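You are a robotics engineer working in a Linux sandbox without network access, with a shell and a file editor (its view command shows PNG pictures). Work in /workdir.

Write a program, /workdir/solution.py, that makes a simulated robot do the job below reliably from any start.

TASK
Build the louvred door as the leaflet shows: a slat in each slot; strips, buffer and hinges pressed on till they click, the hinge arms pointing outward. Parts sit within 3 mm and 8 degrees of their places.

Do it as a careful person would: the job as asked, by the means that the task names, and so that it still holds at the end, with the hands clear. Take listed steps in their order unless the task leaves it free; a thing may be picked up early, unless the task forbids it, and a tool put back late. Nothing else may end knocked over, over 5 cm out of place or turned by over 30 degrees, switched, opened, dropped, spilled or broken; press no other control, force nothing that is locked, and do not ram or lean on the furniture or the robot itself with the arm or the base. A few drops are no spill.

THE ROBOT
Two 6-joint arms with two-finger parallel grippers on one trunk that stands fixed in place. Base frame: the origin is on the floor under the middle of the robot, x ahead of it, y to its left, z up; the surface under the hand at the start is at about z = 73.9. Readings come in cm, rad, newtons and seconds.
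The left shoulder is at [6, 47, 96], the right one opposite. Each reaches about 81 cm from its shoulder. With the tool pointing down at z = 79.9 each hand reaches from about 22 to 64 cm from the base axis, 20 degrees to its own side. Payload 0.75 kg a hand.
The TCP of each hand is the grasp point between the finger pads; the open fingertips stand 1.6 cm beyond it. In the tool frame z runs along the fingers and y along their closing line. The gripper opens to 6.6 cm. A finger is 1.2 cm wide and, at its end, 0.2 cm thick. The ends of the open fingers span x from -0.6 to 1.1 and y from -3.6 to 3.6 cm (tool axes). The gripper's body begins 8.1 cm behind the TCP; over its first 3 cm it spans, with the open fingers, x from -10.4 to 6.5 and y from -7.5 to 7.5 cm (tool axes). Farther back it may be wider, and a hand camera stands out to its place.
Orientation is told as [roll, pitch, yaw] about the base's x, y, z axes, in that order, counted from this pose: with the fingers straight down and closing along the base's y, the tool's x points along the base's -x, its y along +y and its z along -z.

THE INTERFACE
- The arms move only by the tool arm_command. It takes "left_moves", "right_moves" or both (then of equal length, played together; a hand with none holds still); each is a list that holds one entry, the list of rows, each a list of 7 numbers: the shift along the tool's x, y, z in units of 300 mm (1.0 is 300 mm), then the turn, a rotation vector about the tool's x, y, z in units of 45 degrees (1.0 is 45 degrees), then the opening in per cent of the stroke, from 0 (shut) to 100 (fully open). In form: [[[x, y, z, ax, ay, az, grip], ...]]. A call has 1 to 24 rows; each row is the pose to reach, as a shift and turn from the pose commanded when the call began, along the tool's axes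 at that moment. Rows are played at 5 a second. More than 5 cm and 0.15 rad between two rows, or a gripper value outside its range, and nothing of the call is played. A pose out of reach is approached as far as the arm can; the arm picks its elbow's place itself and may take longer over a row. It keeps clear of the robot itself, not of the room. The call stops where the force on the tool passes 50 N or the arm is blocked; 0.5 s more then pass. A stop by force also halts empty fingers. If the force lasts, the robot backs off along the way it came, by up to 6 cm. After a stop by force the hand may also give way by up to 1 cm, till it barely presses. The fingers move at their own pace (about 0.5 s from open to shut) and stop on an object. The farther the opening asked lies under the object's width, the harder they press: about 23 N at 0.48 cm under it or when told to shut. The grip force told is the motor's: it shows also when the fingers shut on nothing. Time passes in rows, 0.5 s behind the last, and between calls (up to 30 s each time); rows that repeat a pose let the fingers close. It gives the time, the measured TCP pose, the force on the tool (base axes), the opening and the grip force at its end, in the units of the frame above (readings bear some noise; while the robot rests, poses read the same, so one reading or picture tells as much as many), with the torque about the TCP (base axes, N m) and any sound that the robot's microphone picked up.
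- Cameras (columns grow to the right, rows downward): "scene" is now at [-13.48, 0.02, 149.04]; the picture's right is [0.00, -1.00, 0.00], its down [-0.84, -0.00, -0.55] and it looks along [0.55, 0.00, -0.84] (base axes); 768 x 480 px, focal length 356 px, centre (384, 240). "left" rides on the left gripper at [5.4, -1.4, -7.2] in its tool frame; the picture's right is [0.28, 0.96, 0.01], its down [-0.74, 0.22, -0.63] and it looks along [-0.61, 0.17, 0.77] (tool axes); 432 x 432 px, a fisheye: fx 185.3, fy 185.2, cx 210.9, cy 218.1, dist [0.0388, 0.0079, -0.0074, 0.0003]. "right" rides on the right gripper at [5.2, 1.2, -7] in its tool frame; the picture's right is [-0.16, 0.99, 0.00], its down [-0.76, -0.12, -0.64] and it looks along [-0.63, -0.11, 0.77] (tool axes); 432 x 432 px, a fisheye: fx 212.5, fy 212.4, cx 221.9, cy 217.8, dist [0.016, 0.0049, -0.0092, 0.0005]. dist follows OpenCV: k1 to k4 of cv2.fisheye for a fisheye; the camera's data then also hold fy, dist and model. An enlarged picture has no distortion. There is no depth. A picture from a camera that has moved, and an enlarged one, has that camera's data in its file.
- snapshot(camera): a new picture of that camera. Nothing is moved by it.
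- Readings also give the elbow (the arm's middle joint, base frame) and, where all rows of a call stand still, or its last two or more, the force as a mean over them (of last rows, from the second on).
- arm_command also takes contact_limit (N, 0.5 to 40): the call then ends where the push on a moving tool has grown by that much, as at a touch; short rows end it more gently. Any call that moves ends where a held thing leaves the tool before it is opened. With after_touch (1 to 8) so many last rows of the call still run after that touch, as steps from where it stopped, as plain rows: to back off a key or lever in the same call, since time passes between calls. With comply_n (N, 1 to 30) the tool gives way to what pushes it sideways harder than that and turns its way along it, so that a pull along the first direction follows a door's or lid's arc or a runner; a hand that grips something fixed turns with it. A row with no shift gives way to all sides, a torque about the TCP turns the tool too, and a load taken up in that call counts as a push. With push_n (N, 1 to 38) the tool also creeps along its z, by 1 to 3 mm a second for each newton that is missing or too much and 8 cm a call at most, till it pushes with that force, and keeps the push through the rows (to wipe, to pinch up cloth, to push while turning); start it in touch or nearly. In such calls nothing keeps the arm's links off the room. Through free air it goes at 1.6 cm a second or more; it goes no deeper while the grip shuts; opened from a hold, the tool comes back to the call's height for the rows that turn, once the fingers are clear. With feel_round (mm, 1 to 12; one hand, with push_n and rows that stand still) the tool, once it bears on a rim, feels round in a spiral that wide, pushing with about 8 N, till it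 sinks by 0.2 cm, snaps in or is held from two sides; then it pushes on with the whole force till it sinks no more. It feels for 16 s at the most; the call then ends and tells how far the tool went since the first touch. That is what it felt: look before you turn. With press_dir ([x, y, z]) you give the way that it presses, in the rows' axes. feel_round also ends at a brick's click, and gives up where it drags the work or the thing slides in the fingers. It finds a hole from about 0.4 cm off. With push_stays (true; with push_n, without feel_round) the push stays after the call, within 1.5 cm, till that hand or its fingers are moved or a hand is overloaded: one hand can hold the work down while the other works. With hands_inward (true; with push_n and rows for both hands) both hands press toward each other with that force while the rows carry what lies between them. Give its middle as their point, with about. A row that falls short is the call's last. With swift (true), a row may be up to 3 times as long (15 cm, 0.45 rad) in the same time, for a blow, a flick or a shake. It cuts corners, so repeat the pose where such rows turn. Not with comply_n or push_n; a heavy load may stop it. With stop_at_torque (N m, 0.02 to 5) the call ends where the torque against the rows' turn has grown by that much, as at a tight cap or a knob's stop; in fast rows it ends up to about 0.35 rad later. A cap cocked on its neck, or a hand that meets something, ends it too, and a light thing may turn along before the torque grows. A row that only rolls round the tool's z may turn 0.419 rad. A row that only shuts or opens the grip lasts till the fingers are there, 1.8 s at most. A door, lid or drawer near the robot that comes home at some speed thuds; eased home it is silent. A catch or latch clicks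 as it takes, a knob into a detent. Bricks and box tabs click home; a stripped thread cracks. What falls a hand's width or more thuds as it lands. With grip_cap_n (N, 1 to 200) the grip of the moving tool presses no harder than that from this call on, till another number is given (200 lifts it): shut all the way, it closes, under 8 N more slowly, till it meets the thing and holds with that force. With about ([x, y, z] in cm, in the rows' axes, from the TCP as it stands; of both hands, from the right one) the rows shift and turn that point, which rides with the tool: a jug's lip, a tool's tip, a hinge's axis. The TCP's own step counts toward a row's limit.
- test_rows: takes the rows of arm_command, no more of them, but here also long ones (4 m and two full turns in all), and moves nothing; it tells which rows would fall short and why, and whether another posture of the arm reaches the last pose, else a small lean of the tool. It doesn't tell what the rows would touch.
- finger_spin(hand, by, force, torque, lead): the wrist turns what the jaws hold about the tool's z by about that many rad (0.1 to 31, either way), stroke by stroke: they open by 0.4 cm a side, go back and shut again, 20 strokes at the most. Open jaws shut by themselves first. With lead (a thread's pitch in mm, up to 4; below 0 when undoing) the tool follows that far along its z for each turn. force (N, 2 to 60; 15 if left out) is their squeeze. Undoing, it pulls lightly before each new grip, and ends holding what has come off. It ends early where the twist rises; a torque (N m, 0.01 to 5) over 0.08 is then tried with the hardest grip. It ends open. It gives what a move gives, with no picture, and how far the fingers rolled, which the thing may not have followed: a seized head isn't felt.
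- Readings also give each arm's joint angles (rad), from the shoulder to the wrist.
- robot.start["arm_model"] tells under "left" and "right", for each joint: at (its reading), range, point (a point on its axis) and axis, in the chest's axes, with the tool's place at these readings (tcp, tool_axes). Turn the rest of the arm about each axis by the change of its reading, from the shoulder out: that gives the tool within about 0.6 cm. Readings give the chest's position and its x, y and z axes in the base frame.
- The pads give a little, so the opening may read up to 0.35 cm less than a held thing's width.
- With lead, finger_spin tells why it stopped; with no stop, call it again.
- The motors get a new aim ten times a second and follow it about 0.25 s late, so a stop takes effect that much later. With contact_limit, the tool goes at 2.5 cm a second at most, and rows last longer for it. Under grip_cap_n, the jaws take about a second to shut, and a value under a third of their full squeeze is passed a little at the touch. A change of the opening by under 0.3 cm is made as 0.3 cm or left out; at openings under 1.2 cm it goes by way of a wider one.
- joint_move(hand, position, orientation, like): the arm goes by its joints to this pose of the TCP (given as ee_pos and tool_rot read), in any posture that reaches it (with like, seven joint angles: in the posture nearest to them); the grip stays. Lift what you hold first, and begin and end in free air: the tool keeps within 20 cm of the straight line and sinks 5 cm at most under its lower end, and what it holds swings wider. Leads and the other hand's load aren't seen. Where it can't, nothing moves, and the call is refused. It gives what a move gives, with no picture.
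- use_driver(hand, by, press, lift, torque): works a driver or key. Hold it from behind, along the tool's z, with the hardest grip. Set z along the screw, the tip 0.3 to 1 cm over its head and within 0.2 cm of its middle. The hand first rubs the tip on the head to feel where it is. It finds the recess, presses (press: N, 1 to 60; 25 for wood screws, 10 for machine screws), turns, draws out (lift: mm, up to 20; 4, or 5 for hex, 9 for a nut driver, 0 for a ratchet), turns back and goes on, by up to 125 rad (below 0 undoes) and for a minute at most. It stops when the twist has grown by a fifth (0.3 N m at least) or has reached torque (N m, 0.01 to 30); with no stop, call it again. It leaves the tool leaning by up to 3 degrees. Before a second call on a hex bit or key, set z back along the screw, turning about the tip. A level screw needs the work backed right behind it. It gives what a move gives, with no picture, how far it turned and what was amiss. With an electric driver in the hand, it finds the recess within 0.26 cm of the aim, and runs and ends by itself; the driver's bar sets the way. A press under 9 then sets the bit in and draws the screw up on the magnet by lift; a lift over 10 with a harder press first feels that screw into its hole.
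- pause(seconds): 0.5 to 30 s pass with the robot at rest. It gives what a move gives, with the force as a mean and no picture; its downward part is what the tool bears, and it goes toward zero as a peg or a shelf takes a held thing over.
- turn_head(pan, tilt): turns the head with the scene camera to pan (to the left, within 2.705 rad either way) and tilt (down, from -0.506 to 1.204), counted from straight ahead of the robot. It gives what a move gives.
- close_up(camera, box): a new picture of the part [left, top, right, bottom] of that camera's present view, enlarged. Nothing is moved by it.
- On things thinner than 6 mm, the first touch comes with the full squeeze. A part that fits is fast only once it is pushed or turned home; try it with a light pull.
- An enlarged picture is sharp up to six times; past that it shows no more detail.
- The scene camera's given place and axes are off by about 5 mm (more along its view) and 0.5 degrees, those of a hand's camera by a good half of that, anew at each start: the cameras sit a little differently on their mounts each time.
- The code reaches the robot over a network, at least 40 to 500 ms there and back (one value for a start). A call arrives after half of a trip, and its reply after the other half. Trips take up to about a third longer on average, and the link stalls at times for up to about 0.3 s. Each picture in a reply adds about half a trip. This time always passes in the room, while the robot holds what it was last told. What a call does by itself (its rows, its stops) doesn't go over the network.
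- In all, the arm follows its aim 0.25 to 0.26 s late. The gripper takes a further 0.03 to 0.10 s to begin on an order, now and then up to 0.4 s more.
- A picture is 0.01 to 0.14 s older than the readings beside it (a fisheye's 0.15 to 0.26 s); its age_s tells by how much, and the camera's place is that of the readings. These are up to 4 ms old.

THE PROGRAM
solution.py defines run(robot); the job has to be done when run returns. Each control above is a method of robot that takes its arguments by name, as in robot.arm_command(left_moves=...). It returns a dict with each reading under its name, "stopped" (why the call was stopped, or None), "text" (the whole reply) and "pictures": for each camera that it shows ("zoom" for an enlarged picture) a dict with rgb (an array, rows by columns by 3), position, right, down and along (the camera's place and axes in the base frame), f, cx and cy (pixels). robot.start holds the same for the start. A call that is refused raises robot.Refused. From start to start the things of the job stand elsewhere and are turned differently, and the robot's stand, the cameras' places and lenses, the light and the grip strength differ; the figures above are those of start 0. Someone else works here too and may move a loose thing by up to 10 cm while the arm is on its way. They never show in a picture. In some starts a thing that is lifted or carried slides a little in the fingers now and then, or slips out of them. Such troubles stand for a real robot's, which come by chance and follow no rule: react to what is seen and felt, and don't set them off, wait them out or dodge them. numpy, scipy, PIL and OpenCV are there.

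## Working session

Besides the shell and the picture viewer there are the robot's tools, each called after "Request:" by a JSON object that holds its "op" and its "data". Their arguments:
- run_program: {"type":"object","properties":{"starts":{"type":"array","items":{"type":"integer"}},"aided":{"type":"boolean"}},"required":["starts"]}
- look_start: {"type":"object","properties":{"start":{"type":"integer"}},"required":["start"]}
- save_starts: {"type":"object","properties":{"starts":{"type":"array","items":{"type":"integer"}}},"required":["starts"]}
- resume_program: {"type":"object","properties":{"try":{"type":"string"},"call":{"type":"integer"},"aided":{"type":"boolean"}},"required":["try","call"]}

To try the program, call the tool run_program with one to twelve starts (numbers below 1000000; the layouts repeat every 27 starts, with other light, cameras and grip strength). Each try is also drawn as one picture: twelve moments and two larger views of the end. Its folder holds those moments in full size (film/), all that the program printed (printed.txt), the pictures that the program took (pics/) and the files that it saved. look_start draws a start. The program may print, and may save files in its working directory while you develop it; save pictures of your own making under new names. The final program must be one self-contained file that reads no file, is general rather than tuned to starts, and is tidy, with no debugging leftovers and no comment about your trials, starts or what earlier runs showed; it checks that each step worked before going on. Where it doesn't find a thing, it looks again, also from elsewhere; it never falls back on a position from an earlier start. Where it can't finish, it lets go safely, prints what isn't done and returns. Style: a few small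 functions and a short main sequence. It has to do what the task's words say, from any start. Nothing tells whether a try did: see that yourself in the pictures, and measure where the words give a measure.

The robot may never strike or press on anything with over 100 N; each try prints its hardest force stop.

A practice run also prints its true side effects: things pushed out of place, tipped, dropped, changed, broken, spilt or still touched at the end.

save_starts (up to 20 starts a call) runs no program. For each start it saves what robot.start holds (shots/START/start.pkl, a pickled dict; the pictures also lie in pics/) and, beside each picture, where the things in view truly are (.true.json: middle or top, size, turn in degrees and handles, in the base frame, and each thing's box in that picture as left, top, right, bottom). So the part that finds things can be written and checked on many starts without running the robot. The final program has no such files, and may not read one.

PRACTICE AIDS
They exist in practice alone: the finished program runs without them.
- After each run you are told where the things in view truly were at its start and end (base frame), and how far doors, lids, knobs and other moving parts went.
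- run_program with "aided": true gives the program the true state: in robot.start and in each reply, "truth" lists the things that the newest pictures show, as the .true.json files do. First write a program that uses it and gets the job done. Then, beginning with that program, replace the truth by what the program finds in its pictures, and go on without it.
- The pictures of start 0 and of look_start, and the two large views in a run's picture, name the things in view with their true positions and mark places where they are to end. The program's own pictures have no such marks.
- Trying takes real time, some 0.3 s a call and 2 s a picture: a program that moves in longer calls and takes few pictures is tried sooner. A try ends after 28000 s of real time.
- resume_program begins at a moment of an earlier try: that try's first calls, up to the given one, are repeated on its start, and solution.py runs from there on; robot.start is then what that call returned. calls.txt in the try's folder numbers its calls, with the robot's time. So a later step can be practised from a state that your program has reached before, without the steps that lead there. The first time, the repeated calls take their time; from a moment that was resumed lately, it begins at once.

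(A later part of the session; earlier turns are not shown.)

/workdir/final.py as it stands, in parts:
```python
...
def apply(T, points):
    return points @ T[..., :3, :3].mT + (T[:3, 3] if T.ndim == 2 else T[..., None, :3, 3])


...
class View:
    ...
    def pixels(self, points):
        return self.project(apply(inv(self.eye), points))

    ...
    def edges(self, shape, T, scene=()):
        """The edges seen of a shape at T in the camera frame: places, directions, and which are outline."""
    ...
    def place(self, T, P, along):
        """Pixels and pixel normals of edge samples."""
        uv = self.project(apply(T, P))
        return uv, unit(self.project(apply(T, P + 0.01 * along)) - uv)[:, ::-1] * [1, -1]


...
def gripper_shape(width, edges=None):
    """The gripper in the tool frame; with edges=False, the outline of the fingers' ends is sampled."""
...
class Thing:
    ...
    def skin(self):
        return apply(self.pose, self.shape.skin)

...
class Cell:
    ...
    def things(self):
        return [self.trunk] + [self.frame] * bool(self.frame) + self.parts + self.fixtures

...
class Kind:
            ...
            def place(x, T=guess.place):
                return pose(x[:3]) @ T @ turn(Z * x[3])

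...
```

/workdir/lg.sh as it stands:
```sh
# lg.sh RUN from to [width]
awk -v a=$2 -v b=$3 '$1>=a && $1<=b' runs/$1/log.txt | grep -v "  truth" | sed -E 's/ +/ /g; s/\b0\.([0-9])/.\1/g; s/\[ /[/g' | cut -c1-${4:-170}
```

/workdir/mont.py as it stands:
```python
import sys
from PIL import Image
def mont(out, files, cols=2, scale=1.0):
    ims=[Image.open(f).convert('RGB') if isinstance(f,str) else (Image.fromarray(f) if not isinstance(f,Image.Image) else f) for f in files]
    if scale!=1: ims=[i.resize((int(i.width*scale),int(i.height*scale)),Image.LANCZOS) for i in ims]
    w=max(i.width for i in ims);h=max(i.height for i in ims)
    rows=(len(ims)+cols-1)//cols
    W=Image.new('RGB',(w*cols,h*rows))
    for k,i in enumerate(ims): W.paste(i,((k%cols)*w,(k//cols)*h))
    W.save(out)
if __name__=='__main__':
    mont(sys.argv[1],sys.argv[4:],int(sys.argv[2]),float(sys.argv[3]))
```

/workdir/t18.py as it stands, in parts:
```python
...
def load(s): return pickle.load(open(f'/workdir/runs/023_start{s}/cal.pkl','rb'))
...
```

```bash
cd /workdir && cp -r src bak/src_028; ls runs/028_start37 | grep -v "jpg\|pkl"; cat runs/028_start37/printed.txt | head -5; du -sh runs; df -h /workdir | tail -1; sh lg.sh 028_start37 900 1140 200
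```

```text
calls.txt
film
film.png
log.txt
pics
printed.txt
solution.py
961 FAILED the buffer is not where it should be
982 FAILED the buffer is not where it should be
1005 FAILED the buffer is not where it should be
1028 FAILED the buffer is not where it should be
The door is built.
11G	runs
/dev/vda        252G   13G   69G  16% /
 901 look hover [.73] 147/200 93/133 26/29 w70 | 152/184 77/94 78/92 w79 like .67 [.01 0. -.01 -.01 -0. -0. ] [-.01 0. .02 -0. 0. 0. ]
 901 misfit 3.42 .31 [.069 .267 3.377 .009 0. -.012]
 903 err 1.84 [-.204 -.078 .085 0. -.007 -.003] 1.11
 908 look hover [.7] 135/194 89/131 26/32 w66 | 151/183 82/96 74/86 w80 like .67 [.02 0. -.06 -0. -.01 0. ] [-.01 0. 0. -0. -0. -0. ]
 908 misfit 1.8 .26 [-.107 -.22 1.779 -.017 .002 0. ]
 909 err 1.39 [.143 .013 -.114 .001 .001 .001] 1.13
 910 rel .9 [-.184 .059 1.254 .007 .002 .003] [3.1 5.6 9.1]
 911 rel .5 [-.109 -.07 .473 .005 .002 .004] [3.2 4. 3.6]
 912 rel .1 [-.097 .114 .255 .008 .002 .004] [2.5 3.8 5.9]
 917 look in [.68] 118/174 90/132 16/21 w63 | 128/154 82/95 77/90 w82 like .62 [-.01 0. .03 -.01 .01 -0. ] [.12 .01 -.02 -0. 0. .01]
 917 misfit .36 .09 [-.051 -.023 .272 .018 -.002 -.001]
 917 press 7.6 7.33 False [0. 0. 0.]
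 918 TEXT ['heard: snap'] ['heard']
 918 press 15.96 16.65 True [-.097 .073 -.12 ]
 921 ===== buffer 12
 925 find buffer 1 ['*59', '38', '38', '31'] [59.4 -3.9 75.2]
 925 pick left w1.7 at [-0. -0. .8] z[-.1 .3 1. ] x[.3 -.9 .3] inf 0 [0. 0. 0.]
 925 pick left w3.1 at [-15.6 0. -.5] z[0. -0. -1.] x[-0. 1. -0.] .42 0 [0. 0. 0.]
 925 pick right w3.1 at [15.6 0. -.5] z[0. .3 -1. ] x[-0. -1. -.3] .8 0 [0. 0. 0.]
 925 pick right w1.7 at [0. 0. .8] z[-.2 .8 -.5] x[-.1 .5 .9] 51.02 19 [-.379 .147 -.154]
 925 pick left w1.7 at [-0. -0. .8] z[-.1 .3 1. ] x[.3 -.9 .3] inf 0 [0. 0. 0.]
 925 pick right w1.7 at [-0. -0. .8] z[.2 -.8 -.5] x[-.1 .5 -.9] 40.38 17 [.171 .047 -.271]
 925 pick right w1.7 at [-0. -0. .8] z[.2 -.8 -.5] x[-.1 .5 -.9] 49.78 7 [.314 -.103 -.248]
 925 pick right w1.7 at [0. 0. .8] z[-.2 .8 -.5] x[-.1 .5 .9] 23.76 8 [-.017 .047 -.257]
 925 pick right w1.7 at [0. -0. .8] z[.3 -.9 -.3] x[-.1 .2 -1. ] 43.51 8 [-.216 .101 -.374]
 925 make room inf [51. inf 40. 50. 24. 44.]
 930 look pick [.86] 78/89 354/412 w83 like .71 [-.11 .02 .09 0. -0. 0. ]
 934 err 0 [.177 -.13 .086 .01 .003 -.004] 1.61
 935 closed 3.1 3.1
 946 frame [.29, .33, .46, .67] 1.04
 946 pick right w3.0 at [-.1 -0. .4] z[-1. -.3 -0. ] x[-.3 1. -0. ] 24.0 29 [-.22 -.042 .201]
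 952 look pick [.69] 40/54 5/10 w63 like .41 [.18 -.17 -.09 0. 0. -.01]
 956 err 0 [.039 -.112 .023 .002 -.007 .001] .99
 957 closed 2.94 3.0
 961 look lifted [.33, .33] 15/61 16/35 w32 like .19 [.03 .02 .02 -.01 -0. 0. ]
 961 FAILED the buffer is not where it should be
 972 frame [.28, .32, .33, .66] 1.04
 972 find [] 0 []
 972 find holder 1 ['*77', '55', '52', '51'] [43.8 -39.3 78. ]
 972 bring inf 6.89 4
 972 swap w1.7 at [0. -0. .8] z[-.1 .5 -.9] x[-.2 .8 .5]
 982 look meet [.24, .24] 20/57 18/61 8/70 w18 like .0 [-.02 .01 .13 -.01 -0. -0. ]
 982 FAILED the buffer is not where it should be
 995 frame [.28, .33, .65, .66] 1.04
 995 find [] 0 []
 995 find holder 1 ['*77', '55', '53', '52'] [43.7 -39.3 78. ]
 995 bring inf 6.12 8
 995 swap w1.7 at [0. 0. .8] z[-.1 .2 -1. ] x[-.3 .9 .3]
1005 look meet [.21, .44] 18/27 23/61 31/76 w42 like .5 [.03 .07 -.31 0. -.01 -.01]
1005 FAILED the buffer is not where it should be
1017 frame [.32, .33, .64, .67] 1.04
1017 find [] 0 []
1017 find holder 1 ['*77', '56', '55', '52'] [43.7 -39.2 78. ]
1017 bring inf 17.26 12
1021 err 0 [.052 -.099 -.031 .005 .001 .002] 2.08
1023 pick right w1.7 at [0. 0. .8] z[-.3 1. -0. ] x[0. 0. 1.] 14.02 0 [0. 0. 0.]
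1028 look pick [.43] 35/87 39/87 w44 like .34 [0. .08 .09 0. 0. .02]
1028 FAILED the buffer is not where it should be
1036 frame [.28, .34, .65, .67] 1.04
1036 find [] 0 []
1036 find buffer 3 ['*82', '27', '26', '24', '23', '19'] [37.3 -28.1 75.2]
1036 find holder 1 ['*78', '55', '55', '53'] [43.7 -39.2 78. ]
1043 find buffer 1 ['*58', '56', '56', '55'] [37.1 -28.1 75.1]
1043 pick right w1.7 at [0. -0. .8] z[.3 -1. 0. ] x[0. -0. -1.] 14.02 0 [0. 0. 0.]
1048 look pick [.85] 61/72 61/71 w81 like .93 [.16 .05 .11 -0. 0. -0. ]
1052 err 0 [.002 -.066 .014 .001 .003 .002] 2.01
1053 closed 1.5 1.7
1057 look lifted [.88] 48/55 48/53 w85 like .98 [-.01 .01 -.04 -0. .03 0. ]
1057 bring inf 11.58 0
1057 swap w1.0 at [0. 0. -.8] z[.1 -.3 1. ] x[.3 -.9 -.3]
1066 look meet [.76] 26/39 43/55 36/43 w68 like .85 [0. .01 -.01 -0. 0. .01]
1069 err 0 [-.085 -.094 .013 .001 -.003 .006] 1.78
1070 closed .89 1.0
1077 look taken [.82] 24/33 54/67 57/64 w73 like .5 [.05 -0. .03 0. .01 0. ]
1079 bring inf 5.8 -1
1079 swap w1.7 at [0. 0. .8] z[0. -0. -1.] x[-.3 1. -0. ]
1089 look meet [.8] 29/34 58/75 60/73 w75 like .8 [.03 -.02 -.09 .01 0. 0. ]
1092 err 0 [.003 -.022 -.038 -.007 -0. .006] 1.89
1093 closed 1.5 1.7
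1100 look taken [.71] 23/39 38/53 59/77 w61 like .83 [-.03 .01 .06 -0. -.01 -0. ]
1102 bring 1.25 10.82 -1
1104 witness 64 2.69
1107 err 2.84 [-.068 -.216 -.172 .006 .002 -.005] .86
1112 look hover [.58, .4] 20/47 38/53 0/0 w48 | 170/239 73/103 142/147 w71 like .51 [-.03 .02 .06 -.01 0. -0. ] [-.01 0. .01 -0. -0. 0. ]
1112 misfit 2.88 .06 [.058 .004 2.876 -.004 -.001 .002]
1114 err 1.84 [.138 -.036 .056 .003 .001 .001] .87
1119 look hover [.58, .4] 22/50 39/53 0/0 w49 | 160/230 59/86 140/145 w68 like .51 [-0. .02 .01 -.01 .01 -0. ] [-0. -0. .01 0. -0. 0. ]
1119 misfit 1.64 .14 [.112 -.054 1.631 -.004 .009 .001]
1121 err 1.39 [.05 .087 .346 -.002 -.003 -0. ] .9
1122 rel .9 [-.067 -.054 1.043 .003 .001 -.006] [7.8 19.5 -2.7]
1123 rel .5 [.072 .019 .844 -.004 -.003 -.002] [3.8 10.4 2.8]
1124 rel .1 [.08 .063 .446 -.002 -.004 -.002] [-7.3 -19.7 1.1]
1129 look in [.6, .49] 20/40 33/47 0/0 w55 | 149/222 50/67 143/148 w67 like .51 [.04 .04 -.1 -.01 -.02 0. ] [-.01 -.01 .01 -0. -0. 0. ]
1129 misfit .59 .12 [.058 -.072 .575 .018 -.002 -.004]
1129 press 7.6 19.86 False [0. 0. 0.]
1130 press 15.96 14.99 False [-.056 -.083 -.427]
1131 press 22.8 20.38 False [-.052 -.073 -.397]
1132 TEXT ['heard: snap'] ['heard']
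1132 press 27.74 23.36 True [-.069 -.017 -.453]
```

```bash
cd /workdir && cat > crop.py <<'E'
"""crop.py RUN tagfile... : crops round the drawn part in kept pickles"""
from dev import *
rows=[]
for f in sys.argv[2:]:
    cell,views,loose=pickle.load(open(glob.glob(f'runs/{sys.argv[1]}/k{f}*.pkl')[0],'rb')); part=next(iter(loose)); row=[]
    for v in views:
        uv=v.pixels(part.skin); c=(uv.min(0)+uv.max(0))/2; h=np.ptp(uv,axis=0).max()/2*1.25+20; N=200; k=N/(2*h)
        M=np.array([[k,0,N/2-k*c[0]],[0,k,N/2-k*c[1]]]); im=cv2.warpAffine(v.rgb,M,(N,N),flags=cv2.INTER_CUBIC); im2=im.copy()
        sc=[(t.shape,inv(v.eye)@t.pose) for t in cell.things()]+[(s,inv(v.eye)@T) for s,T in v.bodies]
        P,al,_=v.edges(part.shape,inv(v.eye)@part.pose,sc)
        if len(P):
            for p in v.place(inv(v.eye)@part.pose,P,al)[0]@M[:,:2].T+M[:,2]: cv2.circle(im2,(int(p[0]*16),int(p[1]*16)),8,(255,0,0),-1,cv2.LINE_AA,4)
        row+=[im,im2]
    rows.append(np.hstack(row+[np.zeros_like(im)]*(6-len(row))))
cv2.imwrite('v.png',np.vstack(rows)[...,::-1])
E
python crop.py 028_start37 0961_bad 0982_bad 1005_bad 1028_bad
```

```text
(no output)
```

View /workdir/v.png

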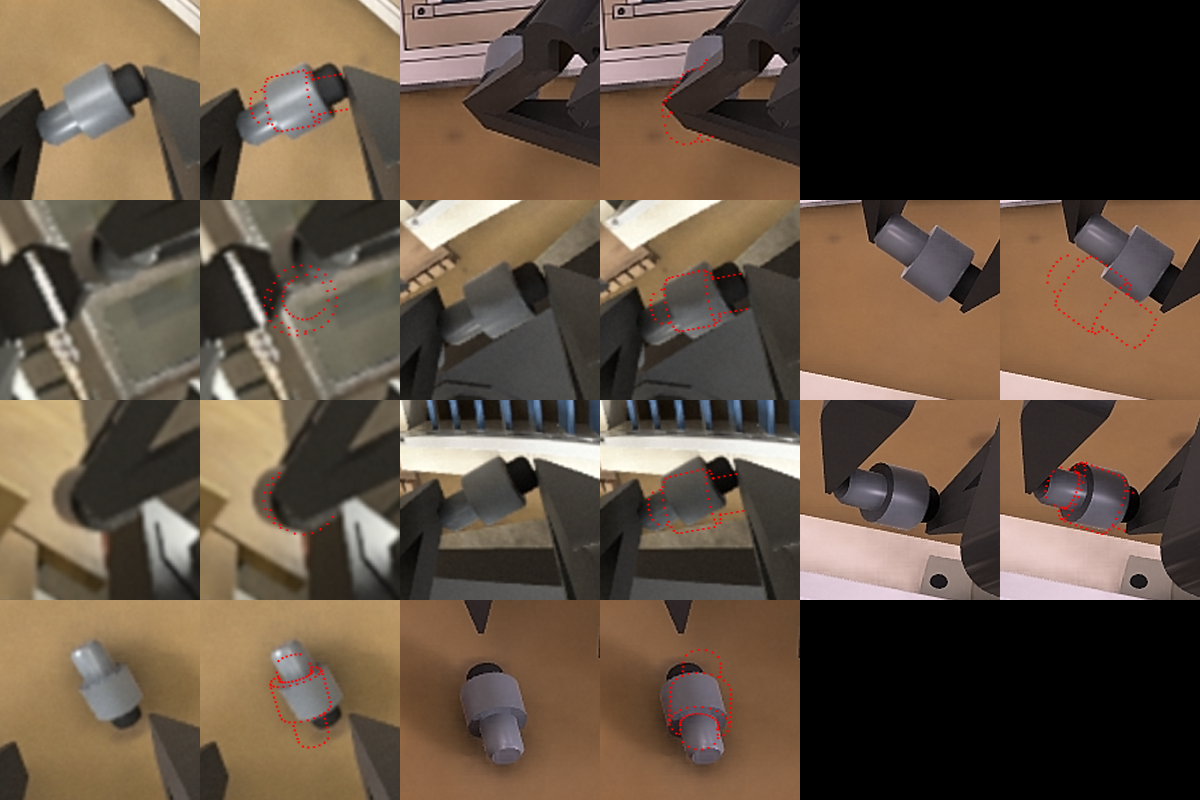

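```bash
cd /workdir && sh lg.sh 028_start39 950 1010 190; echo; sh lg.sh 028_start44 1060 1150 190
```

```text
 954 look hover [.75] 55/67 44/67 46/59 w67 | 285/337 262/326 98/108 w80 like .43 [.01 -.01 -.03 .01 -0. 0. ] [-.01 .01 -0. -0. -0. 0. ]
 954 misfit 3.04 .07 [-.017 -.051 3.029 -.008 -.002 .005]
 956 err 1.86 [-.172 .061 -.096 -.003 -.005 -.003] 2.01
 961 look hover [.78] 56/67 50/69 47/61 w72 | 236/284 257/319 97/109 w80 like .48 [.01 0. .01 -0. .01 -0. ] [-.02 0. .01 -0. -0. -0. ]
 961 misfit 1.79 .15 [.127 .057 1.781 .007 .007 -.002]
 965 err 1.41 [.332 .153 -.025 -.004 .004 .028] 2.01
 966 rel .9 [.042 -.454 2.004 -.01 .017 .013] [-20.4 10.1 43.9]
 971 look in [.73] 53/67 46/67 42/59 w70 | 231/282 259/322 98/109 w80 like .43 [-.01 -.01 -0. 0. -.01 0. ] [.03 .01 -.01 -0. 0. 0. ]
 971 misfit 2.02 .43 [.068 -.405 2.018 -.006 .008 .014]
 973 err 2.86 [.089 .134 -.045 -.003 .001 -.003] 2.02
 978 look hover [.75] 54/67 48/67 45/61 w71 | 287/333 260/325 99/109 w79 like .44 [-0. -0. -0. 0. -0. -0.] [-.01 -.01 .01 -0. -0. 0. ]
 978 misfit 2.92 .19 [-.122 .154 2.915 .005 -0. -.004]
 980 err 1.86 [-.032 -.025 -.039 .002 0. 0. ] 2.01
 985 look hover [.74] 54/67 45/69 47/61 w65 | 243/283 259/321 97/108 w80 like .47 [0. -0. 0. -0. .01 -0. ] [-.01 0. -0. 0. -0. -0. ]
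 985 misfit 1.96 .08 [.03 -.064 1.95 -.003 .011 .001]
 989 err 1.41 [.437 -.053 -.076 .002 .006 .009] 2.01
 990 TEXT ['stopped in row 6 (left hand): the force on the tool passed its limit at 50 N (the readings are from after the stop); the commanded pose is now the measured one'] []
 990 FAILED the left arm stopped: stopped in row 6 (left hand): the force on the tool passed its limit at 50 N (the readings are from after the stop); the commanded pose is now the measured 
1003 frame [.26, .32, .36, .68] 1.06
1003 find [] 0 []
1003 find holder 1 ['*81', '66', '59', '57'] [52.1 -33.4 75.3]
1003 bring 30.66 10.62 4
1003 swap w1.1 at [0. 0. -.8] z[-0. -0. 1.] x[.3 -1. 0. ]

1069 frame [.34, .36, .44, .66] .97
1069 find racked slat 0 ['31', '18', '16']
1069 find buffer 3 ['29', '19', '19', '18', '18', '17']
1069 find holder 1 ['*76', '60', '56', '53'] [38.7 -31.7 74.3]
1077 find buffer 1 ['4', '4', '3', '1']
1077 find buffer 1 ['*42', '37', '18'] [57.9 -13.3 74.7]
1077 pick right w1.0 at [0. 0. -.8] z[.1 -.3 1. ] x[.3 -.9 -.3] 12.89 12 [-.163 .043 -.165]
1082 look pick [.48] 23/37 7/23 w43 like .9 [.32 -.21 .06 0. 0. -0. ]
1086 err 0 [.029 .136 -.096 -.004 .004 .002] 1.46
1087 closed .0 1.0
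1087 FAILED the buffer is not between the right fingers
1098 frame [.29, .34, .63, .65] .97
1098 find racked slat 0 ['26', '18', '18']
1098 find buffer 3 ['29', '21', '19', '17', '17', '16']
1098 find holder 1 ['*75', '60', '55', '53'] [38.7 -31.8 74.3]
1108 find buffer 1 ['*60', '58', '53', '52'] [58.9 -13.2 74.2]
1108 find buffer 1 ['*59', '54', '51', '50'] [58.9 -13.2 74.2]
1108 pick right w1.5 at [-0. -0. .7] z[.2 -.8 -.5] x[-.1 .5 -.9] 16.86 41 [.244 -.009 -.254]
1115 look pick [.78] 45/55 0/0 w70 like .51 [-.04 -.08 -.06 -0. -0. -.01]
1119 err 0 [.258 .045 -.171 .002 -.001 .007] 1.12
1120 closed 1.66 1.5
1124 look lifted [.52, .43] 31/58 0/0 w56 like .51 [-.04 .03 -.06 0. .02 -0. ]
1124 bring 2.45 12.37 0
1126 witness 258 4.17
1129 err 2.76 [.119 .045 .046 -.003 .005 -0. ] 1.79
1134 look hover [.5, .41] 40/77 30/62 24/48 w51 | 245/283 125/148 98/106 w81 like .48 [-.1 -.04 .03 -0. .02 0. ] [-.01 -0. -.02 0. -0. -.01]
1134 FAILED the buffer is not where it should be
1146 frame [.34, .35, .64, .66] .97
1146 find racked slat 0 ['31', '17', '10']
1146 find holder 1 ['*75', '61', '55', '53'] [38.7 -31.8 74.3]
1146 bring 3.19 12.62 8
1148 witness 271 4.35
```

```bash
cd /workdir && sh lg.sh 028_start45 58 300 130 | grep -v "look hover\|find\|pick left w.6\|frame" | head -90
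```

```text
 58 ===== slat 0
 58 pick left w0.6 at [0. -5.1 .8] z[0. -.7 -.7] x[-0. -.7 .7] inf 0 [0. 0. 0.]
 58 pick right w3.1 at [-15.3 0. -.5] z[0. 0. -1.] x[-0. -1. -0.] .95 0 [0. 0. 0.]
 58 pick right w3.1 at [15.3 0. -.5] z[0. .3 -1. ] x[-0. 1. .3] .7 0 [0. 0. 0.]
 58 pick left w0.6 at [0. -5.1 .8] z[0. -.7 -.7] x[-0. -.7 .7] inf 0 [0. 0. 0.]
 58 pick left w0.6 at [0. -5.1 .8] z[0. -.7 -.7] x[-0. -.7 .7] inf 0 [0. 0. 0.]
 58 pick left w0.6 at [0. -2.6 .8] z[0. 0. -1.] x[-0. -1. -0.] 31.11 0 [0. 0. 0.]
 58 pick left w0.6 at [0. -5.1 .8] z[0. -.7 -.7] x[-0. -.7 .7] inf 0 [0. 0. 0.]
 58 pick left w0.6 at [0. -5.1 .8] z[0. -.7 -.7] x[-0. -.7 .7] inf 0 [0. 0. 0.]
 58 pick left w0.6 at [0. -5.1 .8] z[0. -.7 -.7] x[-0. -.7 .7] inf 0 [0. 0. 0.]
 58 pick left w0.6 at [0. 0. .8] z[0. .3 -1. ] x[-0. -1. -.3] 8.87 0 [0. 0. 0.]
 58 make room inf [inf inf 31. inf inf inf 9.]
 64 look pick [.88] 356/418 558/614 w82 like .78 [.01 -0. -.01 -0. -0. -0. ]
 68 err 0 [.027 .043 -.032 -.001 .001 -.004] 1.1
 69 closed 3.06 3.1
 81 pick left w0.6 at [0. 0. .8] z[0. .3 -1. ] x[-0. -1. -.3] 8.6 0 [0. 0. 0.]
 86 look pick [.95] 95/98 73/76 w91 like .5 [.01 .02 -.04 -0. 0. -0. ]
 90 err 0 [.105 .03 .127 -.002 .005 .001] 1.57
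 91 closed .51 .6
 95 look lifted [.93] 55/58 64/69 w87 like .15 [-.11 -0. -.07 .01 -.01 -0. ]
 95 bring inf 7.84 0
 95 swap w0.6 at [0. -5.1 .8] z[0. .3 -1. ] x[-0. -1. -.3]
 105 look meet [.89] 46/56 92/108 120/123 w81 like .0 [.1 -.05 -.08 -.02 0. -0. ]
 109 err 0 [.14 .03 .093 .003 .004 .002] 1.91
 110 closed .51 .6
 117 look taken [.87] 87/106 34/45 120/124 w76 like .0 [-.06 .03 -.02 0. -0. -.01]
 119 bring 3.21 11.19 -1
 120 witness 101 6.22
 124 err 5.43 [-.057 .064 .286 -.004 .011 .001] 1.13
 129 misfit 5.06 .15 [.047 .61 -4.857 .02 .004 .007]
 131 err 4.43 [.115 .021 0. -.006 -.003 .001] 1.19
 136 misfit 4.6 .06 [.028 .449 -4.526 -.006 .003 .002]
 140 err 3.98 [.126 .088 .029 -.001 .006 -0. ] 1.2
 141 rel 3.43 [-.067 .456 -3.633 -.008 -.002 .002] [2.9 0. 3.4]
 142 rel 2.98 [-.128 .395 -3.381 -.016 .001 -0. ] [2.8 0. 3.2]
 143 rel 2.53 [-.116 .47 -3.125 -.021 .001 -.001] [6.1 1.5 4.9]
 148 look in [.82] 103/122 27/39 49/56 w70 | 145/181 340/381 128/153 w79 like .55 [-.01 -.02 .01 -.02 -.02 -0. ] [0. 0. -0. 0. 0. 
 148 misfit 3.48 .24 [-.014 .445 -3.089 -.042 .027 -.011]
 150 err 5.43 [.297 -.302 .257 -.001 -0. .01 ] 1.15
 155 misfit 5.24 .54 [-.313 .344 -5.173 -.007 -.018 .014]
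 157 err 4.43 [.004 .117 -.088 -.002 .001 .001] 1.15
 162 misfit 4.5 .1 [.083 .422 -4.435 .005 .003 .002]
 164 err 3.98 [.121 -.089 .372 -.004 .003 -.001] 1.17
 165 rel 3.43 [.011 .24 -3.402 -.003 -.004 -.005] [15.9 3.4 -.6]
 166 rel 2.98 [-0. .348 -3.385 -.01 -.003 -.004] [3.9 -.4 3.6]
 167 rel 2.53 [-.054 .347 -3.187 -.014 -.003 -.004] [5.5 .1 4.4]
 172 look in [.83] 103/123 30/42 52/58 w73 | 143/178 340/386 129/152 w79 like .57 [-.01 -.02 -0. -.02 -.01 -0. ] [-.02 .01 0. 0. 0
 172 misfit 3.49 .16 [.018 .398 -3.227 -.029 .015 -.014]
 174 err 5.43 [-.204 .035 -.387 -.002 -.008 -.006] 1.11
 179 misfit 5.93 .09 [.075 .568 -5.823 -.009 -.007 0. ]
 181 err 4.43 [-.042 .065 -.158 .003 .002 -.005] 1.13
 186 misfit 4.6 .12 [.102 .553 -4.536 .004 -.007 -.002]
 187 err 3.98 [.028 .028 .163 -.008 .001 .001] 1.15
 188 rel 3.43 [-.13 .559 -3.517 -.004 0. -.003] [17.1 5.3 0. ]
 189 rel 2.98 [-.051 .547 -3.417 -.011 .002 -.001] [16.2 4.5 .6]
 190 rel 2.53 [-.052 .488 -3.002 -.012 .004 -.001] [14.9 3.2 -.5]
 195 look in [.84] 106/123 27/39 53/58 w70 | 137/175 340/384 132/157 w78 like .54 [-.03 -.02 -.02 -.01 -.03 -0. ] [-.01 .01 .01 0.
 195 misfit 3.58 .33 [-.042 .543 -3.182 -.043 .012 -.007]
 197 err 5.43 [.005 -.013 .048 -0. -.002 -.001] 1.08
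 202 misfit 5.35 .09 [.079 .59 -5.265 -.005 -.013 .002]
 204 err 4.43 [.169 -.074 .146 -.002 .006 .004] 1.09
 209 misfit 4.28 .25 [-.117 .337 -4.198 .008 .01 .009]
 212 err 3.98 [-.07 -.07 -.184 .003 -.003 .002] 1.11
 213 rel 3.43 [.081 .333 -3.575 -.004 -.002 .003] [17.8 5.4 0. ]
 214 rel 2.98 [.129 .392 -3.28 -.013 .001 -.006] [-7.4 -2.1 1.9]
 215 rel 2.53 [.089 .324 -2.95 -.012 .001 -.003] [8.7 2.3 3.2]
 220 look in [.88] 114/122 28/39 51/57 w73 | 142/178 343/383 131/154 w79 like .6 [-.01 -.03 .01 -.01 -.02 -.01] [-.02 .01 .01 0. 0
 220 misfit 3.35 .23 [.117 .334 -3.027 -.037 .004 -.015]
 222 err 5.43 [-.086 .091 -.561 .005 -.011 -.001] 1.04
 227 misfit 6.24 .17 [.18 .622 -6.071 -.016 -.016 .001]
 229 err 4.43 [.029 -.041 .242 -0. .004 .003] 1.06
 234 misfit 4.28 .26 [-.137 .437 -4.2 .007 .002 .011]
 235 err 3.98 [-.019 -.002 .078 -.004 .005 .004] 1.07
 236 rel 3.43 [.058 .34 -3.469 -.002 .002 -.008] [20. 5.8 -.2]
 237 rel 2.98 [.003 .338 -3.404 -.012 -.006 -.007] [19.5 6.2 .3]
 238 rel 2.53 [-.023 .311 -2.905 -.016 -.004 -.006] [8.5 1.5 3. ]
 243 look in [.89] 115/120 26/37 51/56 w70 | 138/172 339/380 128/148 w79 like .61 [-.01 -.02 .01 -.01 -.03 -.01] [-.02 .01 .01 -0.
 243 misfit 3.38 .22 [.073 .355 -2.964 -.047 .006 -.019]
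 244 FAILED the slat does not go in
 256 bring inf 11.16 4
 256 swap w0.6 at [0. -2.6 .8] z[0. 0. -1.] x[-0. -1. -0.]
 266 look meet [.83] 70/99 30/41 121/124 w70 like .2 [.06 -.01 .05 .01 -.01 0. ]
 269 err 0 [-.038 .082 -.124 -.003 -.003 -.004] 1.62
 270 closed .51 .6
 277 look taken [.86] 37/46 79/106 122/124 w74 like .36 [0. -.02 .14 0. 0. -0. ]
 279 bring inf 7.74 -1
 279 swap w0.6 at [0. 5.1 .8] z[0. -.3 -1. ] x[-0. -1. .3]
 287 look meet [.82] 39/46 86/105 34/42 w74 like .3 [-0. 0. .09 -0. .01 -.01]
 290 err 0 [.058 -.046 .049 -.002 .001 -.001] 2.01
 291 closed .51 .6
```

```bash
cd /workdir && sh lg.sh 028_start39 880 950 170 | grep -v "frame\|find"; sh lg.sh 028_start39 1003 1102 150 | grep "bring\|swap\|rel\|press"; python crop.py 028_start39 0971_in; python -c "
import cv2
a=cv2.imread('runs/028_start39/f0971_in.jpg'); print(a.shape); cv2.imwrite('v.png',cv2.resize(a,None,fx=.42,fy=.42,interpolation=cv2.INTER_AREA))"
```

```text
 884 pick right w3.1 at [-.1 -0. .4] z[-1. -.3 -0. ] x[-.3 1. -0. ] 11.42 0 [0. 0. 0.]
 890 look pick [.75] 45/64 64/78 w70 like .9 [-.03 -0. .03 -0. -0. -.01]
 894 err 0 [.121 .076 -.116 -0. .002 .001] 1.18
 895 closed 2.96 3.1
 899 look lifted [.74] 47/63 10/13 w71 like .47 [-.27 0. .16 -0. .01 -0. ]
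 899 bring inf 9.4 0
 899 swap w1.7 at [0. 0. .8] z[-.2 .8 -.5] x[-.1 .5 .9]
 909 look meet [.71] 47/75 43/63 55/65 w64 like .59 [.05 -0. -.12 .01 -0. 0. ]
 912 err 0 [.013 .087 -.087 -.002 .001 .004] 1.91
 913 closed 1.52 1.7
 920 look taken [.74] 44/67 46/60 47/57 w66 like .45 [-.07 -0. .1 -0. -.01 -0. ]
 922 bring 2.35 10.6 -1
 923 witness 124 4.22
 927 err 2.86 [-.031 .018 .008 .004 -0. .001] 2.02
 932 look hover [.74] 54/67 46/68 45/59 w68 | 295/339 254/315 97/108 w80 like .47 [.02 -.01 -.02 .01 -.01 0. ] [0. -.12 -.03 -0. -0. 0. ]
 932 misfit 2.96 .24 [.213 -.012 2.948 -.005 -.018 .013]
 934 err 1.86 [-.04 -.023 -.026 .002 -.005 -.004] 2.01
 939 look hover [.75] 55/67 46/69 45/59 w67 | 233/284 256/319 98/108 w80 like .45 [-.01 0. .02 -0. -0. -0. ] [.01 .01 -.01 -0. -0. -0. ]
 939 misfit 1.8 .08 [.032 .057 1.793 .012 0. .001]
 941 err 1.41 [.225 -.061 -.041 .002 .002 -.005] 2.0
 942 rel .9 [-.044 -.189 1.732 -.001 .007 .009] [-19.4 9.2 29.3]
 947 look in [.73] 54/67 45/68 45/60 w66 | 226/283 256/320 95/106 w79 like .44 [-.01 -0. .02 -0. -0. -0. ] [.03 -0. -.01 -0. 0. 0. ]
 947 misfit 1.8 .3 [-.063 -.283 1.797 -.001 .006 .008]
 949 err 2.86 [.089 -.067 -.057 .001 .004 0. ] 2.02
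1003 bring 30.66 10.62 4
1003 swap w1.1 at [0. 0. -.8] z[-0. -0. 1.] x[.3 -1. 0. ]
1023 bring inf 5.5 -1
1023 swap w1.7 at [0. 0. .8] z[0. -0. -1.] x[-.3 1. -0. ]
1043 bring .9 10.35 -1
1063 rel .9 [-.071 .017 .918 .002 .003 -.002] [-.6 2.3 3.6]
1064 rel .5 [-.071 -.033 .439 -.002 .002 -.002] [-4.6 3.9 3.5]
1065 rel .1 [-.094 .018 .279 -0. .003 -.002] [-2.4 2.1 5.2]
1070 press 7.6 6.35 False [0. 0. 0.]
1071 press 15.96 15.73 False [.001 -.001 -.031]
1072 press 22.8 23.31 False [-.01 -.016 -.031]
1073 press 27.74 24.92 False [-.042 .032 -.512]
1074 press 31.54 29.82 False [-.101 .009 -.619]
1075 press 34.96 33.18 False [-.101 .009 -.619]
1076 press 38.0 39.57 False [-.101 .009 -.619]
1093 press 8.4 12.27 False [0. 0. 0.]
1094 press 17.64 15.25 False [.054 .005 0. ]
1095 press 25.2 25.77 True [.001 .046 -.11 ]
(864, 3110, 3)
```

View /workdir/v.png

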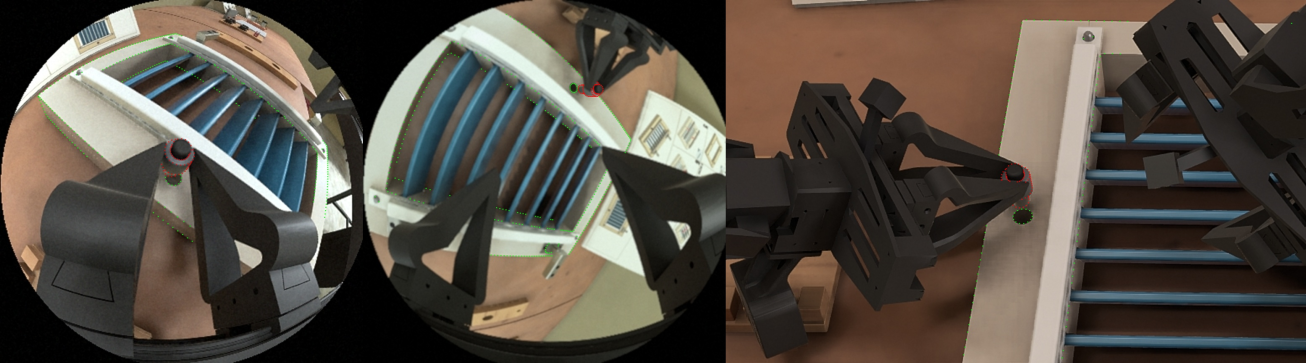

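```bash
cd /workdir && cat > t37.py <<'E'
from dev import *
cell,views,loose=pickle.load(open('runs/028_start39/k0971_inbuffer.pkl','rb')); a=cell.arms[0]; g=gripper_shape(1.5); h=a.hand
print([t.name for t in cell.fixtures]); P=apply(h,g.skin); print('table',P[:,2].min()-cell.table,P[P[:,2].argmin()],g.skin[P[:,2].argmin()])
c0=pickle.load(open(sorted(glob.glob('runs/028_start39/cell??.pkl'))[0],'rb'))
print([(t.name,round(float(gap(t.bulk,g,inv(t.pose)@h)),1)) for t in c0.fixtures])
E
python t37.py; grep -c "find holder" runs/028_start39/log.txt; sh lg.sh 028_start28 58 81 130 | grep "make room"; sh lg.sh 028_start28 860 890 170; sh lg.sh 028_start29 50 60 200;  sh lg.sh 028_start29 470 940 170 | grep -v "hover\|err\|rel\|misfit\|frame\|holder\|witness\|depth"
```

```text
['backdrop', 'backdrop', 'backdrop', 'backdrop', 'backdrop', 'backdrop', 'backdrop', 'backdrop', 'backdrop', 'backdrop', 'backdrop', 'holder']
table 1.4945478797941547 [44.152 29.376 75.865] [-11.   -2.9  -9.5]
[('rack', 3.3), ('rack', 0.2), ('rack', -0.3), ('rack', -0.6), ('rack', 9.4), ('rack', 1.7), ('rack', 7.6), ('rack', 5.2), ('backdrop', 84.0), ('backdrop', 75.3), ('backdrop', 65.4), ('backdrop', 39.8), ('backdrop', 22.5), ('backdrop', 16.6), ('backdrop', 47.9), ('backdrop', 39.7), ('backdrop', 40.3), ('backdrop', 31.4), ('backdrop', 35.0), ('holder', 32.8)]
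3
 59 make room inf [inf 27. inf inf inf 4. 27.]
 860 press 22.8 8.21 False [.066 .036 0. ]
 861 press 27.74 7.6 False [.066 .036 0. ]
 862 press 31.54 7.45 False [.066 .036 0. ]
 863 press 34.96 7.86 False [.066 .036 0. ]
 864 press 38.0 7.37 False [.066 .036 0. ]
 875 look seated [.18] 42/163 0/39 29/183 w14 | 87/141 0/0 53/56 w62 like .46 [.71 .04 -.12 -0. 0. -.01] [.03 .13 .06 -0. 0. -.01]
 875 FAILED the hinge is not where it should be
 887 frame [.29, .36, .4, .62] .98
 887 find racked slat 0 ['14', '14', '12']
 887 find hinge 4 ['*80', '*62', '43', '42', '38', '36', '36'] [68.6 -19.8 75.2] [30.5 44.9 76.9]
 887 find buffer 3 ['*68', '*34', '30', '28', '26', '26'] [35.6 -3.1 74.9] [47. -65.7 74.9]
 887 find holder 1 ['*80', '60', '58', '57'] [40.5 -28.6 75. ]
 52 learn None .96 685
 52 mount .93 [.069 -.098 .004 .003 .001 -0. ]
 52 learn left .8 600
 52 learn left .82 442
 52 learn left .78 439
 52 learn left .8 494
 52 learn left .78 592
 52 learn left .75 685
 52 mount .96 [.205 -.162 .004 .004 .002 .003]
 52 learn right .8 584
 52 learn right .83 659
 52 learn right .81 510
 52 learn right .79 573
 52 learn right .8 423
 52 learn right .82 625
 52 calibrated [.021 -.004 -.006 -.05 .011 .086 -.003 -.013 .006 .019 -.021 .037 .081 -.679 -.027 -.001 -.006 -.016 -.306 .452 1.412 .019 -.015] 1.07 75.22 [44.779 -3.088 78.848 0. 0. -1.516]
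 59 frame [.29, .31, .75, .95] 1.07
 59 find racked slat 8 ['*95', '*93', '*92', '*92', '*92', '*89', '67', '67', '62', '59', '59'] [37.2 34.7 77.7] [42.3 26.5 77.7] [33.8 40.1 77.7]
 59 find slat 4 ['39', '39', '38', '32', '25', '23', '23']
 59 find strip 4 ['*72', '*66', '43', '43', '42', '40', '40'] [47.9 -26.1 75.2] [46.4 -45.6 75.2]
 59 find hinge 4 ['*73', '72', '*57', '39', '36', '35', '34'] [68.2 -34.6 76.4] [49.6 -30.7 77. ]
 59 find buffer 3 ['*50', '44', '43', '25', '25', '25'] [33.8 -30.6 76.1]
 59 find holder 1 ['*76', '62', '61', '61'] [47.2 -37.2 76.1]
 59 ===== slat 0
 59 pick left w0.6 at [0. -2.7 .9] z[0. 0. -1.] x[-0. -1. -0.] 6.07 0 [0. 0. 0.]
 488 look in [.79] 70/114 58/67 91/96 w62 | 228/278 130/167 350/367 w77 like .89 [.01 -.01 -0. -.01 0. -0. ] [0. -0. -0. 0. -0. 0.]
 496 look seated [.97] 77/79 79/82 71/73 w70 | 234/289 164/206 362/384 w79 like .93 [0. -.04 -.06 .02 0. 0. ] [.01 0. .01 -0. -0. 0. ]
 496 ===== slat 6
 505 find [] 2 []
 505 find slat 4 ['25', '24', '21', '21', '20', '19', '18']
 505 find strip 4 ['*76', '*65', '44', '43', '41', '40', '40'] [47.9 -26.1 75.2] [46.4 -45.6 75.2]
 505 find hinge 4 ['*73', '73', '*56', '35', '34', '33', '33'] [67.6 -34.4 76.9] [49.6 -30.7 77. ]
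 505 find buffer 3 ['*44', '24', '24', '23', '23', '21'] [33.9 -30.5 76.1]
 512 find slat 1 ['0']
 512 find slat 1 ['40', '36', '20']
 523 find slat 1 ['0']
 523 find slat 1 ['*53', '38', '23'] [46.2 -12.1 79.5]
 523 pick right w0.6 at [0. 0. .9] z[0. -.3 -1. ] x[-0. -1. .3] 4.38 0 [0. 0. 0.]
 529 look pick [.32] 33/110 29/81 w32 like .49 [.09 -.02 -.09 0. -0. 0. ]
 529 FAILED the slat is not where it should be
 538 find [] 2 []
 538 find slat 4 ['23', '22', '21', '21', '19', '18', '17']
 538 find strip 4 ['*76', '*66', '42', '41', '40', '39', '39'] [47.9 -26.1 75.2] [46.4 -45.6 75.2]
 538 find hinge 4 ['*74', '74', '*58', '39', '36', '34', '32'] [68.2 -34.6 76.4] [49.6 -30.9 77. ]
 538 find buffer 3 ['*44', '43', '23', '23', '22', '20'] [33.9 -30.5 76.1]
 545 find slat 1 ['17']
 545 find slat 1 ['36', '35', '34']
 554 find racked slat 2 ['*95', '68', '63', '53', '48'] [40.6 29.2 77.7]
 554 find slat 3 ['31', '27', '26', '20', '19', '17']
 554 find strip 4 ['*72', '*66', '43', '42', '41', '41', '40'] [47.9 -26.1 75.2] [46.4 -45.6 75.2]
 554 find hinge 4 ['*73', '73', '*57', '35', '34', '33', '33'] [68.2 -34.6 76.4] [49.6 -30.9 77. ]
 554 find buffer 3 ['*50', '43', '27', '24', '23', '21'] [33.9 -30.5 76.1]
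 554 pick left w0.6 at [0. 2.7 .9] z[0. 0. -1.] x[-0. -1. -0.] 5.79 0 [0. 0. 0.]
 559 look pick [.94] 91/97 107/110 w91 like 1.0 [-.02 .01 .09 .01 -0. 0. ]
 564 closed .53 .6
 568 look lifted [.92] 45/48 82/88 w88 like .68 [-.06 -.03 -.07 0. .02 -0. ]
 568 bring inf 4.82 0
 568 swap w0.6 at [0. -2.7 .9] z[0. 0. -1.] x[-0. -1. -0.]
 577 look meet [.84] 40/48 82/106 113/124 w77 like .53 [-.06 -.01 -.01 -0. -.02 0. ]
 581 closed .53 .6
 588 look taken [.86] 84/103 27/39 118/124 w69 like .56 [-.04 .03 .13 .01 0. .01]
 589 bring 1.3 8.37 -1
 617 look in [.89] 104/121 32/38 73/75 w81 | 315/389 105/139 288/306 w75 like .74 [-.02 -.01 .01 -.01 0. -0. ] [.01 -.01 -.01 0. -0. 0. ]
 625 look seated [.96] 77/80 80/82 65/67 w70 | 325/402 149/194 298/321 w76 like .82 [0. -.02 -.05 .02 0. 0. ] [.01 .02 -.01 0. -0. 0. ]
 625 ===== slat 7
 634 find [] 1 []
 634 find slat 3 ['20', '19', '19', '16', '14', '13']
 634 find strip 4 ['*76', '*66', '41', '40', '39', '38', '34'] [47.9 -26.1 75.2] [46.4 -45.6 75.2]
 634 find hinge 4 ['*74', '74', '*56', '38', '33', '32', '31'] [68.2 -34.6 76.4] [49.6 -30.7 77. ]
 634 find buffer 3 ['*44', '43', '26', '22', '22', '20'] [33.8 -30.6 76.1]
 642 find slat 1 ['15']
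 642 find slat 1 ['48', '30', '24']
 650 find slat 1 ['0']
 650 find slat 1 ['37', '36', '32']
 660 find slat 1 ['0']
 660 find slat 1 ['*63', '40', '8'] [41.4 -7.6 80.7]
 660 pick right w0.6 at [0. 0. .9] z[0. 0. -1.] x[-0. -1. -0.] 3.67 0 [0. 0. 0.]
 665 look pick [.54] 50/121 80/119 w32 like .03 [-.09 -0. .02 -0. -.01 0. ]
 665 FAILED the slat is not where it should be
 674 find [] 1 []
 674 find slat 3 ['21', '20', '20', '18', '15', '14']
 674 find strip 4 ['*76', '*66', '42', '40', '40', '39', '38'] [47.9 -26.1 75.2] [46.4 -45.6 75.2]
 674 find hinge 4 ['*73', '73', '*55', '39', '33', '30', '30'] [68.2 -34.6 76.4] [49.7 -30.7 77. ]
 674 find buffer 3 ['*45', '44', '28', '22', '22', '20'] [34.5 -31.2 76.1]
 681 find slat 1 ['24']
 681 find slat 1 ['46', '39', '28']
 690 find [] 1 []
 690 find slat 3 ['19', '18', '16', '15', '14', '11']
 690 find strip 4 ['*76', '*66', '43', '42', '41', '41', '40'] [47.9 -26.1 75.2] [46.4 -45.6 75.2]
 690 find hinge 4 ['*73', '73', '*57', '34', '32', '32', '31'] [67.6 -34.4 76.9] [49.7 -30.7 77. ]
 690 find buffer 3 ['*43', '31', '28', '25', '24', '22'] [33.9 -30.5 76.1]
 699 find slat 1 ['26']
 699 find slat 1 ['40', '39', '37']
 710 find slat 1 ['0']
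 710 find slat 1 ['39', '34', '33']
 718 find slat 1 ['0']
 718 find slat 1 ['*52', '50', '48'] [44.2 -13.8 78.8]
 718 pick right w3.4 at [.2 2.7 0. ] z[1. -.3 -0. ] x[-.3 -1. -0. ] 11.4 0 [0. 0. 0.]
 725 look pick [.61] 84/128 22/44 w31 like .09 [-.41 -.15 .41 0. -.01 -.01]
 725 FAILED the slat is not where it should be
 735 find [] 1 []
 735 find slat 3 ['19', '19', '18', '18', '14', '13']
 735 find strip 4 ['*76', '*66', '43', '43', '40', '40', '38'] [47.9 -26.1 75.2] [46.4 -45.6 75.2]
 735 find hinge 4 ['*74', '74', '*58', '37', '36', '33', '32'] [68.2 -34.6 76.4] [49.6 -30.7 77. ]
 735 find buffer 3 ['*43', '26', '25', '24', '21', '20'] [33.9 -30.5 76.1]
 742 find slat 1 ['29']
 742 find slat 1 ['35', '34', '34']
 750 find [] 1 []
 750 find slat 3 ['21', '18', '18', '16', '15', '14']
 750 find strip 4 ['*76', '*65', '40', '40', '39', '39', '36'] [47.9 -26.1 75.2] [46.4 -45.6 75.2]
 750 find hinge 4 ['*74', '74', '*56', '34', '34', '30', '29'] [67.6 -34.4 76.9] [49.6 -30.7 77. ]
 750 find buffer 3 ['*51', '45', '33', '29', '24', '22'] [33.9 -30.5 76.1]
 758 find slat 1 ['23']
 758 find slat 1 ['40', '40', '35']
 767 find slat 1 ['0']
 767 find slat 1 ['40', '40', '40']
 777 find slat 1 ['0']
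 777 find slat 1 ['34', '3']
 786 find slat 1 ['0']
 786 find slat 1 ['7']
 795 find slat 1 ['0']
 795 find [] 1 []
 804 find slat 1 ['0']
 804 find [] 1 []
 813 find slat 1 ['0']
 813 find [] 1 []
 823 find slat 1 ['0']
 823 find slat 1 ['42', '39', '34']
 832 find slat 1 ['0']
 832 find slat 1 ['*52', '38', '36'] [44.6 -13.7 80.1]
 832 pick left w0.6 at [0. -5.3 .9] z[0. 0. -1.] x[-0. -1. -0.] 11.87 0 [0. 0. 0.]
 839 look pick [.42] 24/104 57/88 w23 like .33 [.04 -.03 -.08 .01 -.01 -.01]
 839 FAILED the slat is not where it should be
 849 find [] 1 []
 849 find slat 3 ['21', '19', '18', '18', '15', '14']
 849 find strip 4 ['*72', '*66', '44', '42', '41', '40', '39'] [47.9 -26.1 75.2] [46.4 -45.6 75.2]
 849 find hinge 4 ['*74', '73', '*55', '33', '32', '32', '31'] [67.6 -34.4 76.9] [49.7 -30.7 77. ]
 849 find buffer 3 ['*44', '33', '26', '24', '23', '22'] [33.9 -30.5 76.1]
 858 find slat 1 ['24']
 858 find slat 1 ['38', '38', '36']
 866 find [] 1 []
 866 find slat 3 ['21', '19', '19', '17', '11', '11']
 866 find strip 4 ['*77', '*66', '39', '38', '35', '34', '34'] [47.9 -26.1 75.2] [46.4 -45.6 75.2]
 866 find hinge 4 ['*73', '72', '*56', '35', '34', '32', '32'] [68.2 -34.6 76.4] [49.6 -30.7 77. ]
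 866 find buffer 3 ['*57', '44', '23', '21', '21', '21'] [33.9 -30.6 76.1]
 874 find slat 1 ['25']
 874 find slat 1 ['31', '31', '30']
 883 find slat 1 ['0']
 883 find slat 1 ['42', '36', '36']
 893 find slat 1 ['0']
 893 find slat 1 ['*50', '43', '4'] [46.5 -13.4 81.1]
 893 pick right w0.6 at [0. -2.7 .9] z[0. -.3 -1. ] x[-0. -1. .3] 5.47 0 [0. 0. 0.]
 899 look pick [.32] 44/108 21/95 w25 like .29 [-.35 .15 -.21 0. -.01 .08]
 899 FAILED the slat is not where it should be
 908 find [] 1 []
 908 find slat 3 ['21', '20', '18', '16', '14', '13']
 908 find strip 4 ['*76', '*65', '43', '42', '39', '38', '36'] [47.9 -26.1 75.2] [46.4 -45.6 75.2]
 908 find hinge 4 ['*73', '72', '*57', '35', '33', '33', '32'] [68.2 -34.6 76.4] [49.6 -30.9 77. ]
 908 find buffer 3 ['*43', '40', '31', '29', '25', '23'] [33.9 -30.5 76.1]
 916 find slat 1 ['11']
 916 find slat 1 ['46', '41', '40']
 925 find [] 1 []
 925 find slat 3 ['19', '19', '18', '17', '14', '11']
 925 find strip 4 ['*76', '*65', '43', '42', '41', '40', '40'] [47.9 -26.1 75.2] [46.4 -45.6 75.2]
 925 find hinge 4 ['*74', '73', '*57', '38', '33', '32', '32'] [68.2 -34.6 76.4] [49.6 -30.9 77. ]
 925 find buffer 3 ['*43', '33', '32', '24', '23', '21'] [33.9 -30.5 76.1]
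 935 find slat 1 ['12']
 935 find slat 1 ['39', '39', '27']
```

```bash
cd /workdir && sh lg.sh 028_start28 775 860 170 | grep -v "err\|frame"; python -c "
import cv2
a=cv2.imread('runs/028_start29/f0505_survey.jpg'); print(a.shape); cv2.imwrite('v.png',a[330:850,250:1050])"
```

```text
 775 TEXT ['heard: snap'] ['heard']
 775 press 27.74 28.07 True [.07 .057 -.115]
 778 ===== hinge 10
 790 find hinge 1 ['*66', '66', '65', '65'] [48.4 -6.2 75.7]
 790 pick right w1.5 at [0. 0. 2.2] z[0. .9 -.5] x[-0. -.5 -.9] 4.56 0 [0. 0. 0.]
 795 look pick [.7] 131/191 121/170 w64 like .93 [.01 .1 -.07 -.02 -.02 -.01]
 800 closed 1.48 1.5
 804 look lifted [.77] 100/129 49/62 w76 like .8 [.03 0. .03 .03 -.01 -.01]
 804 bring 3.39 5.7 0
 806 witness 285 5.8
 815 look hover [.65] 123/202 91/126 97/151 w61 | 102/159 74/87 48/55 w64 like .62 [.02 .01 -.13 0. .01 .01] [.01 0. -.01 -0. -0. 0. ]
 815 misfit 3.07 .25 [0. -.238 3.019 -.006 .017 .003]
 822 look hover [.65] 124/202 85/120 101/152 w62 | 94/146 65/75 41/49 w65 like .59 [0. -0. .01 0. -0. 0. ] [-0. 0. .01 -0. -0. -0. ]
 822 misfit 2.24 .22 [-.005 .194 2.161 .016 -.001 .005]
 827 rel .9 [-.02 -.061 1.019 0. -0. -.001] [-6.2 -14.7 6. ]
 828 rel .5 [.047 .019 .972 .007 -.006 -.001] [-1.7 -5.6 4.3]
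 829 rel .1 [.116 .162 1.097 .015 -.005 -.003] [-5.8 -17.3 11.1]
 834 look in [.62, .62] 110/208 62/84 104/152 w54 | 78/121 39/48 32/34 w65 like .87 [.01 .01 -0. -0. -.01 -0. ] [-.04 .05 .02 -0. -0. -0. ]
 834 misfit 1.21 .15 [.052 .102 1.11 .022 -.001 .009]
 841 look hover [.65] 121/201 92/126 98/151 w60 | 105/158 75/87 46/52 w66 like .75 [-.01 0. -.02 0. 0. 0. ] [.01 -.02 -.02 -0. -0. 0. ]
 841 misfit 2.88 .1 [.048 .045 2.871 .002 -0. -.007]
 848 look hover [.65] 126/205 79/107 97/152 w61 | 93/144 70/80 36/40 w65 like .75 [-0. .01 .04 .01 .01 .01] [0. 0. .01 -0. -0. 0. ]
 848 misfit 1.81 .22 [-.173 .064 1.78 -.012 -.007 -.002]
 851 rel .9 [.095 -.135 .82 -.009 -.002 -.002] [-5.7 -13.9 4.9]
 852 rel .5 [.094 -.141 .519 -.011 -0. -.003] [-7.2 -16.8 7.5]
 853 rel .1 [.002 -.041 .243 -.009 -.001 -.002] [-6.6 -17.4 8.7]
 858 look in [.64] 111/183 11/19 99/145 w61 | 54/76 45/56 33/38 w71 like .65 [-.05 .03 -.1 -.01 -.02 -0. ] [.01 -.02 .03 0. -0. 0. ]
 858 misfit .33 .09 [.01 -.012 .281 .01 .006 .02 ]
 858 press 7.6 20.33 False [0. 0. 0.]
 859 press 15.96 8.62 False [.066 .036 0. ]
 860 press 22.8 8.21 False [.066 .036 0. ]
(960, 2304, 3)
```

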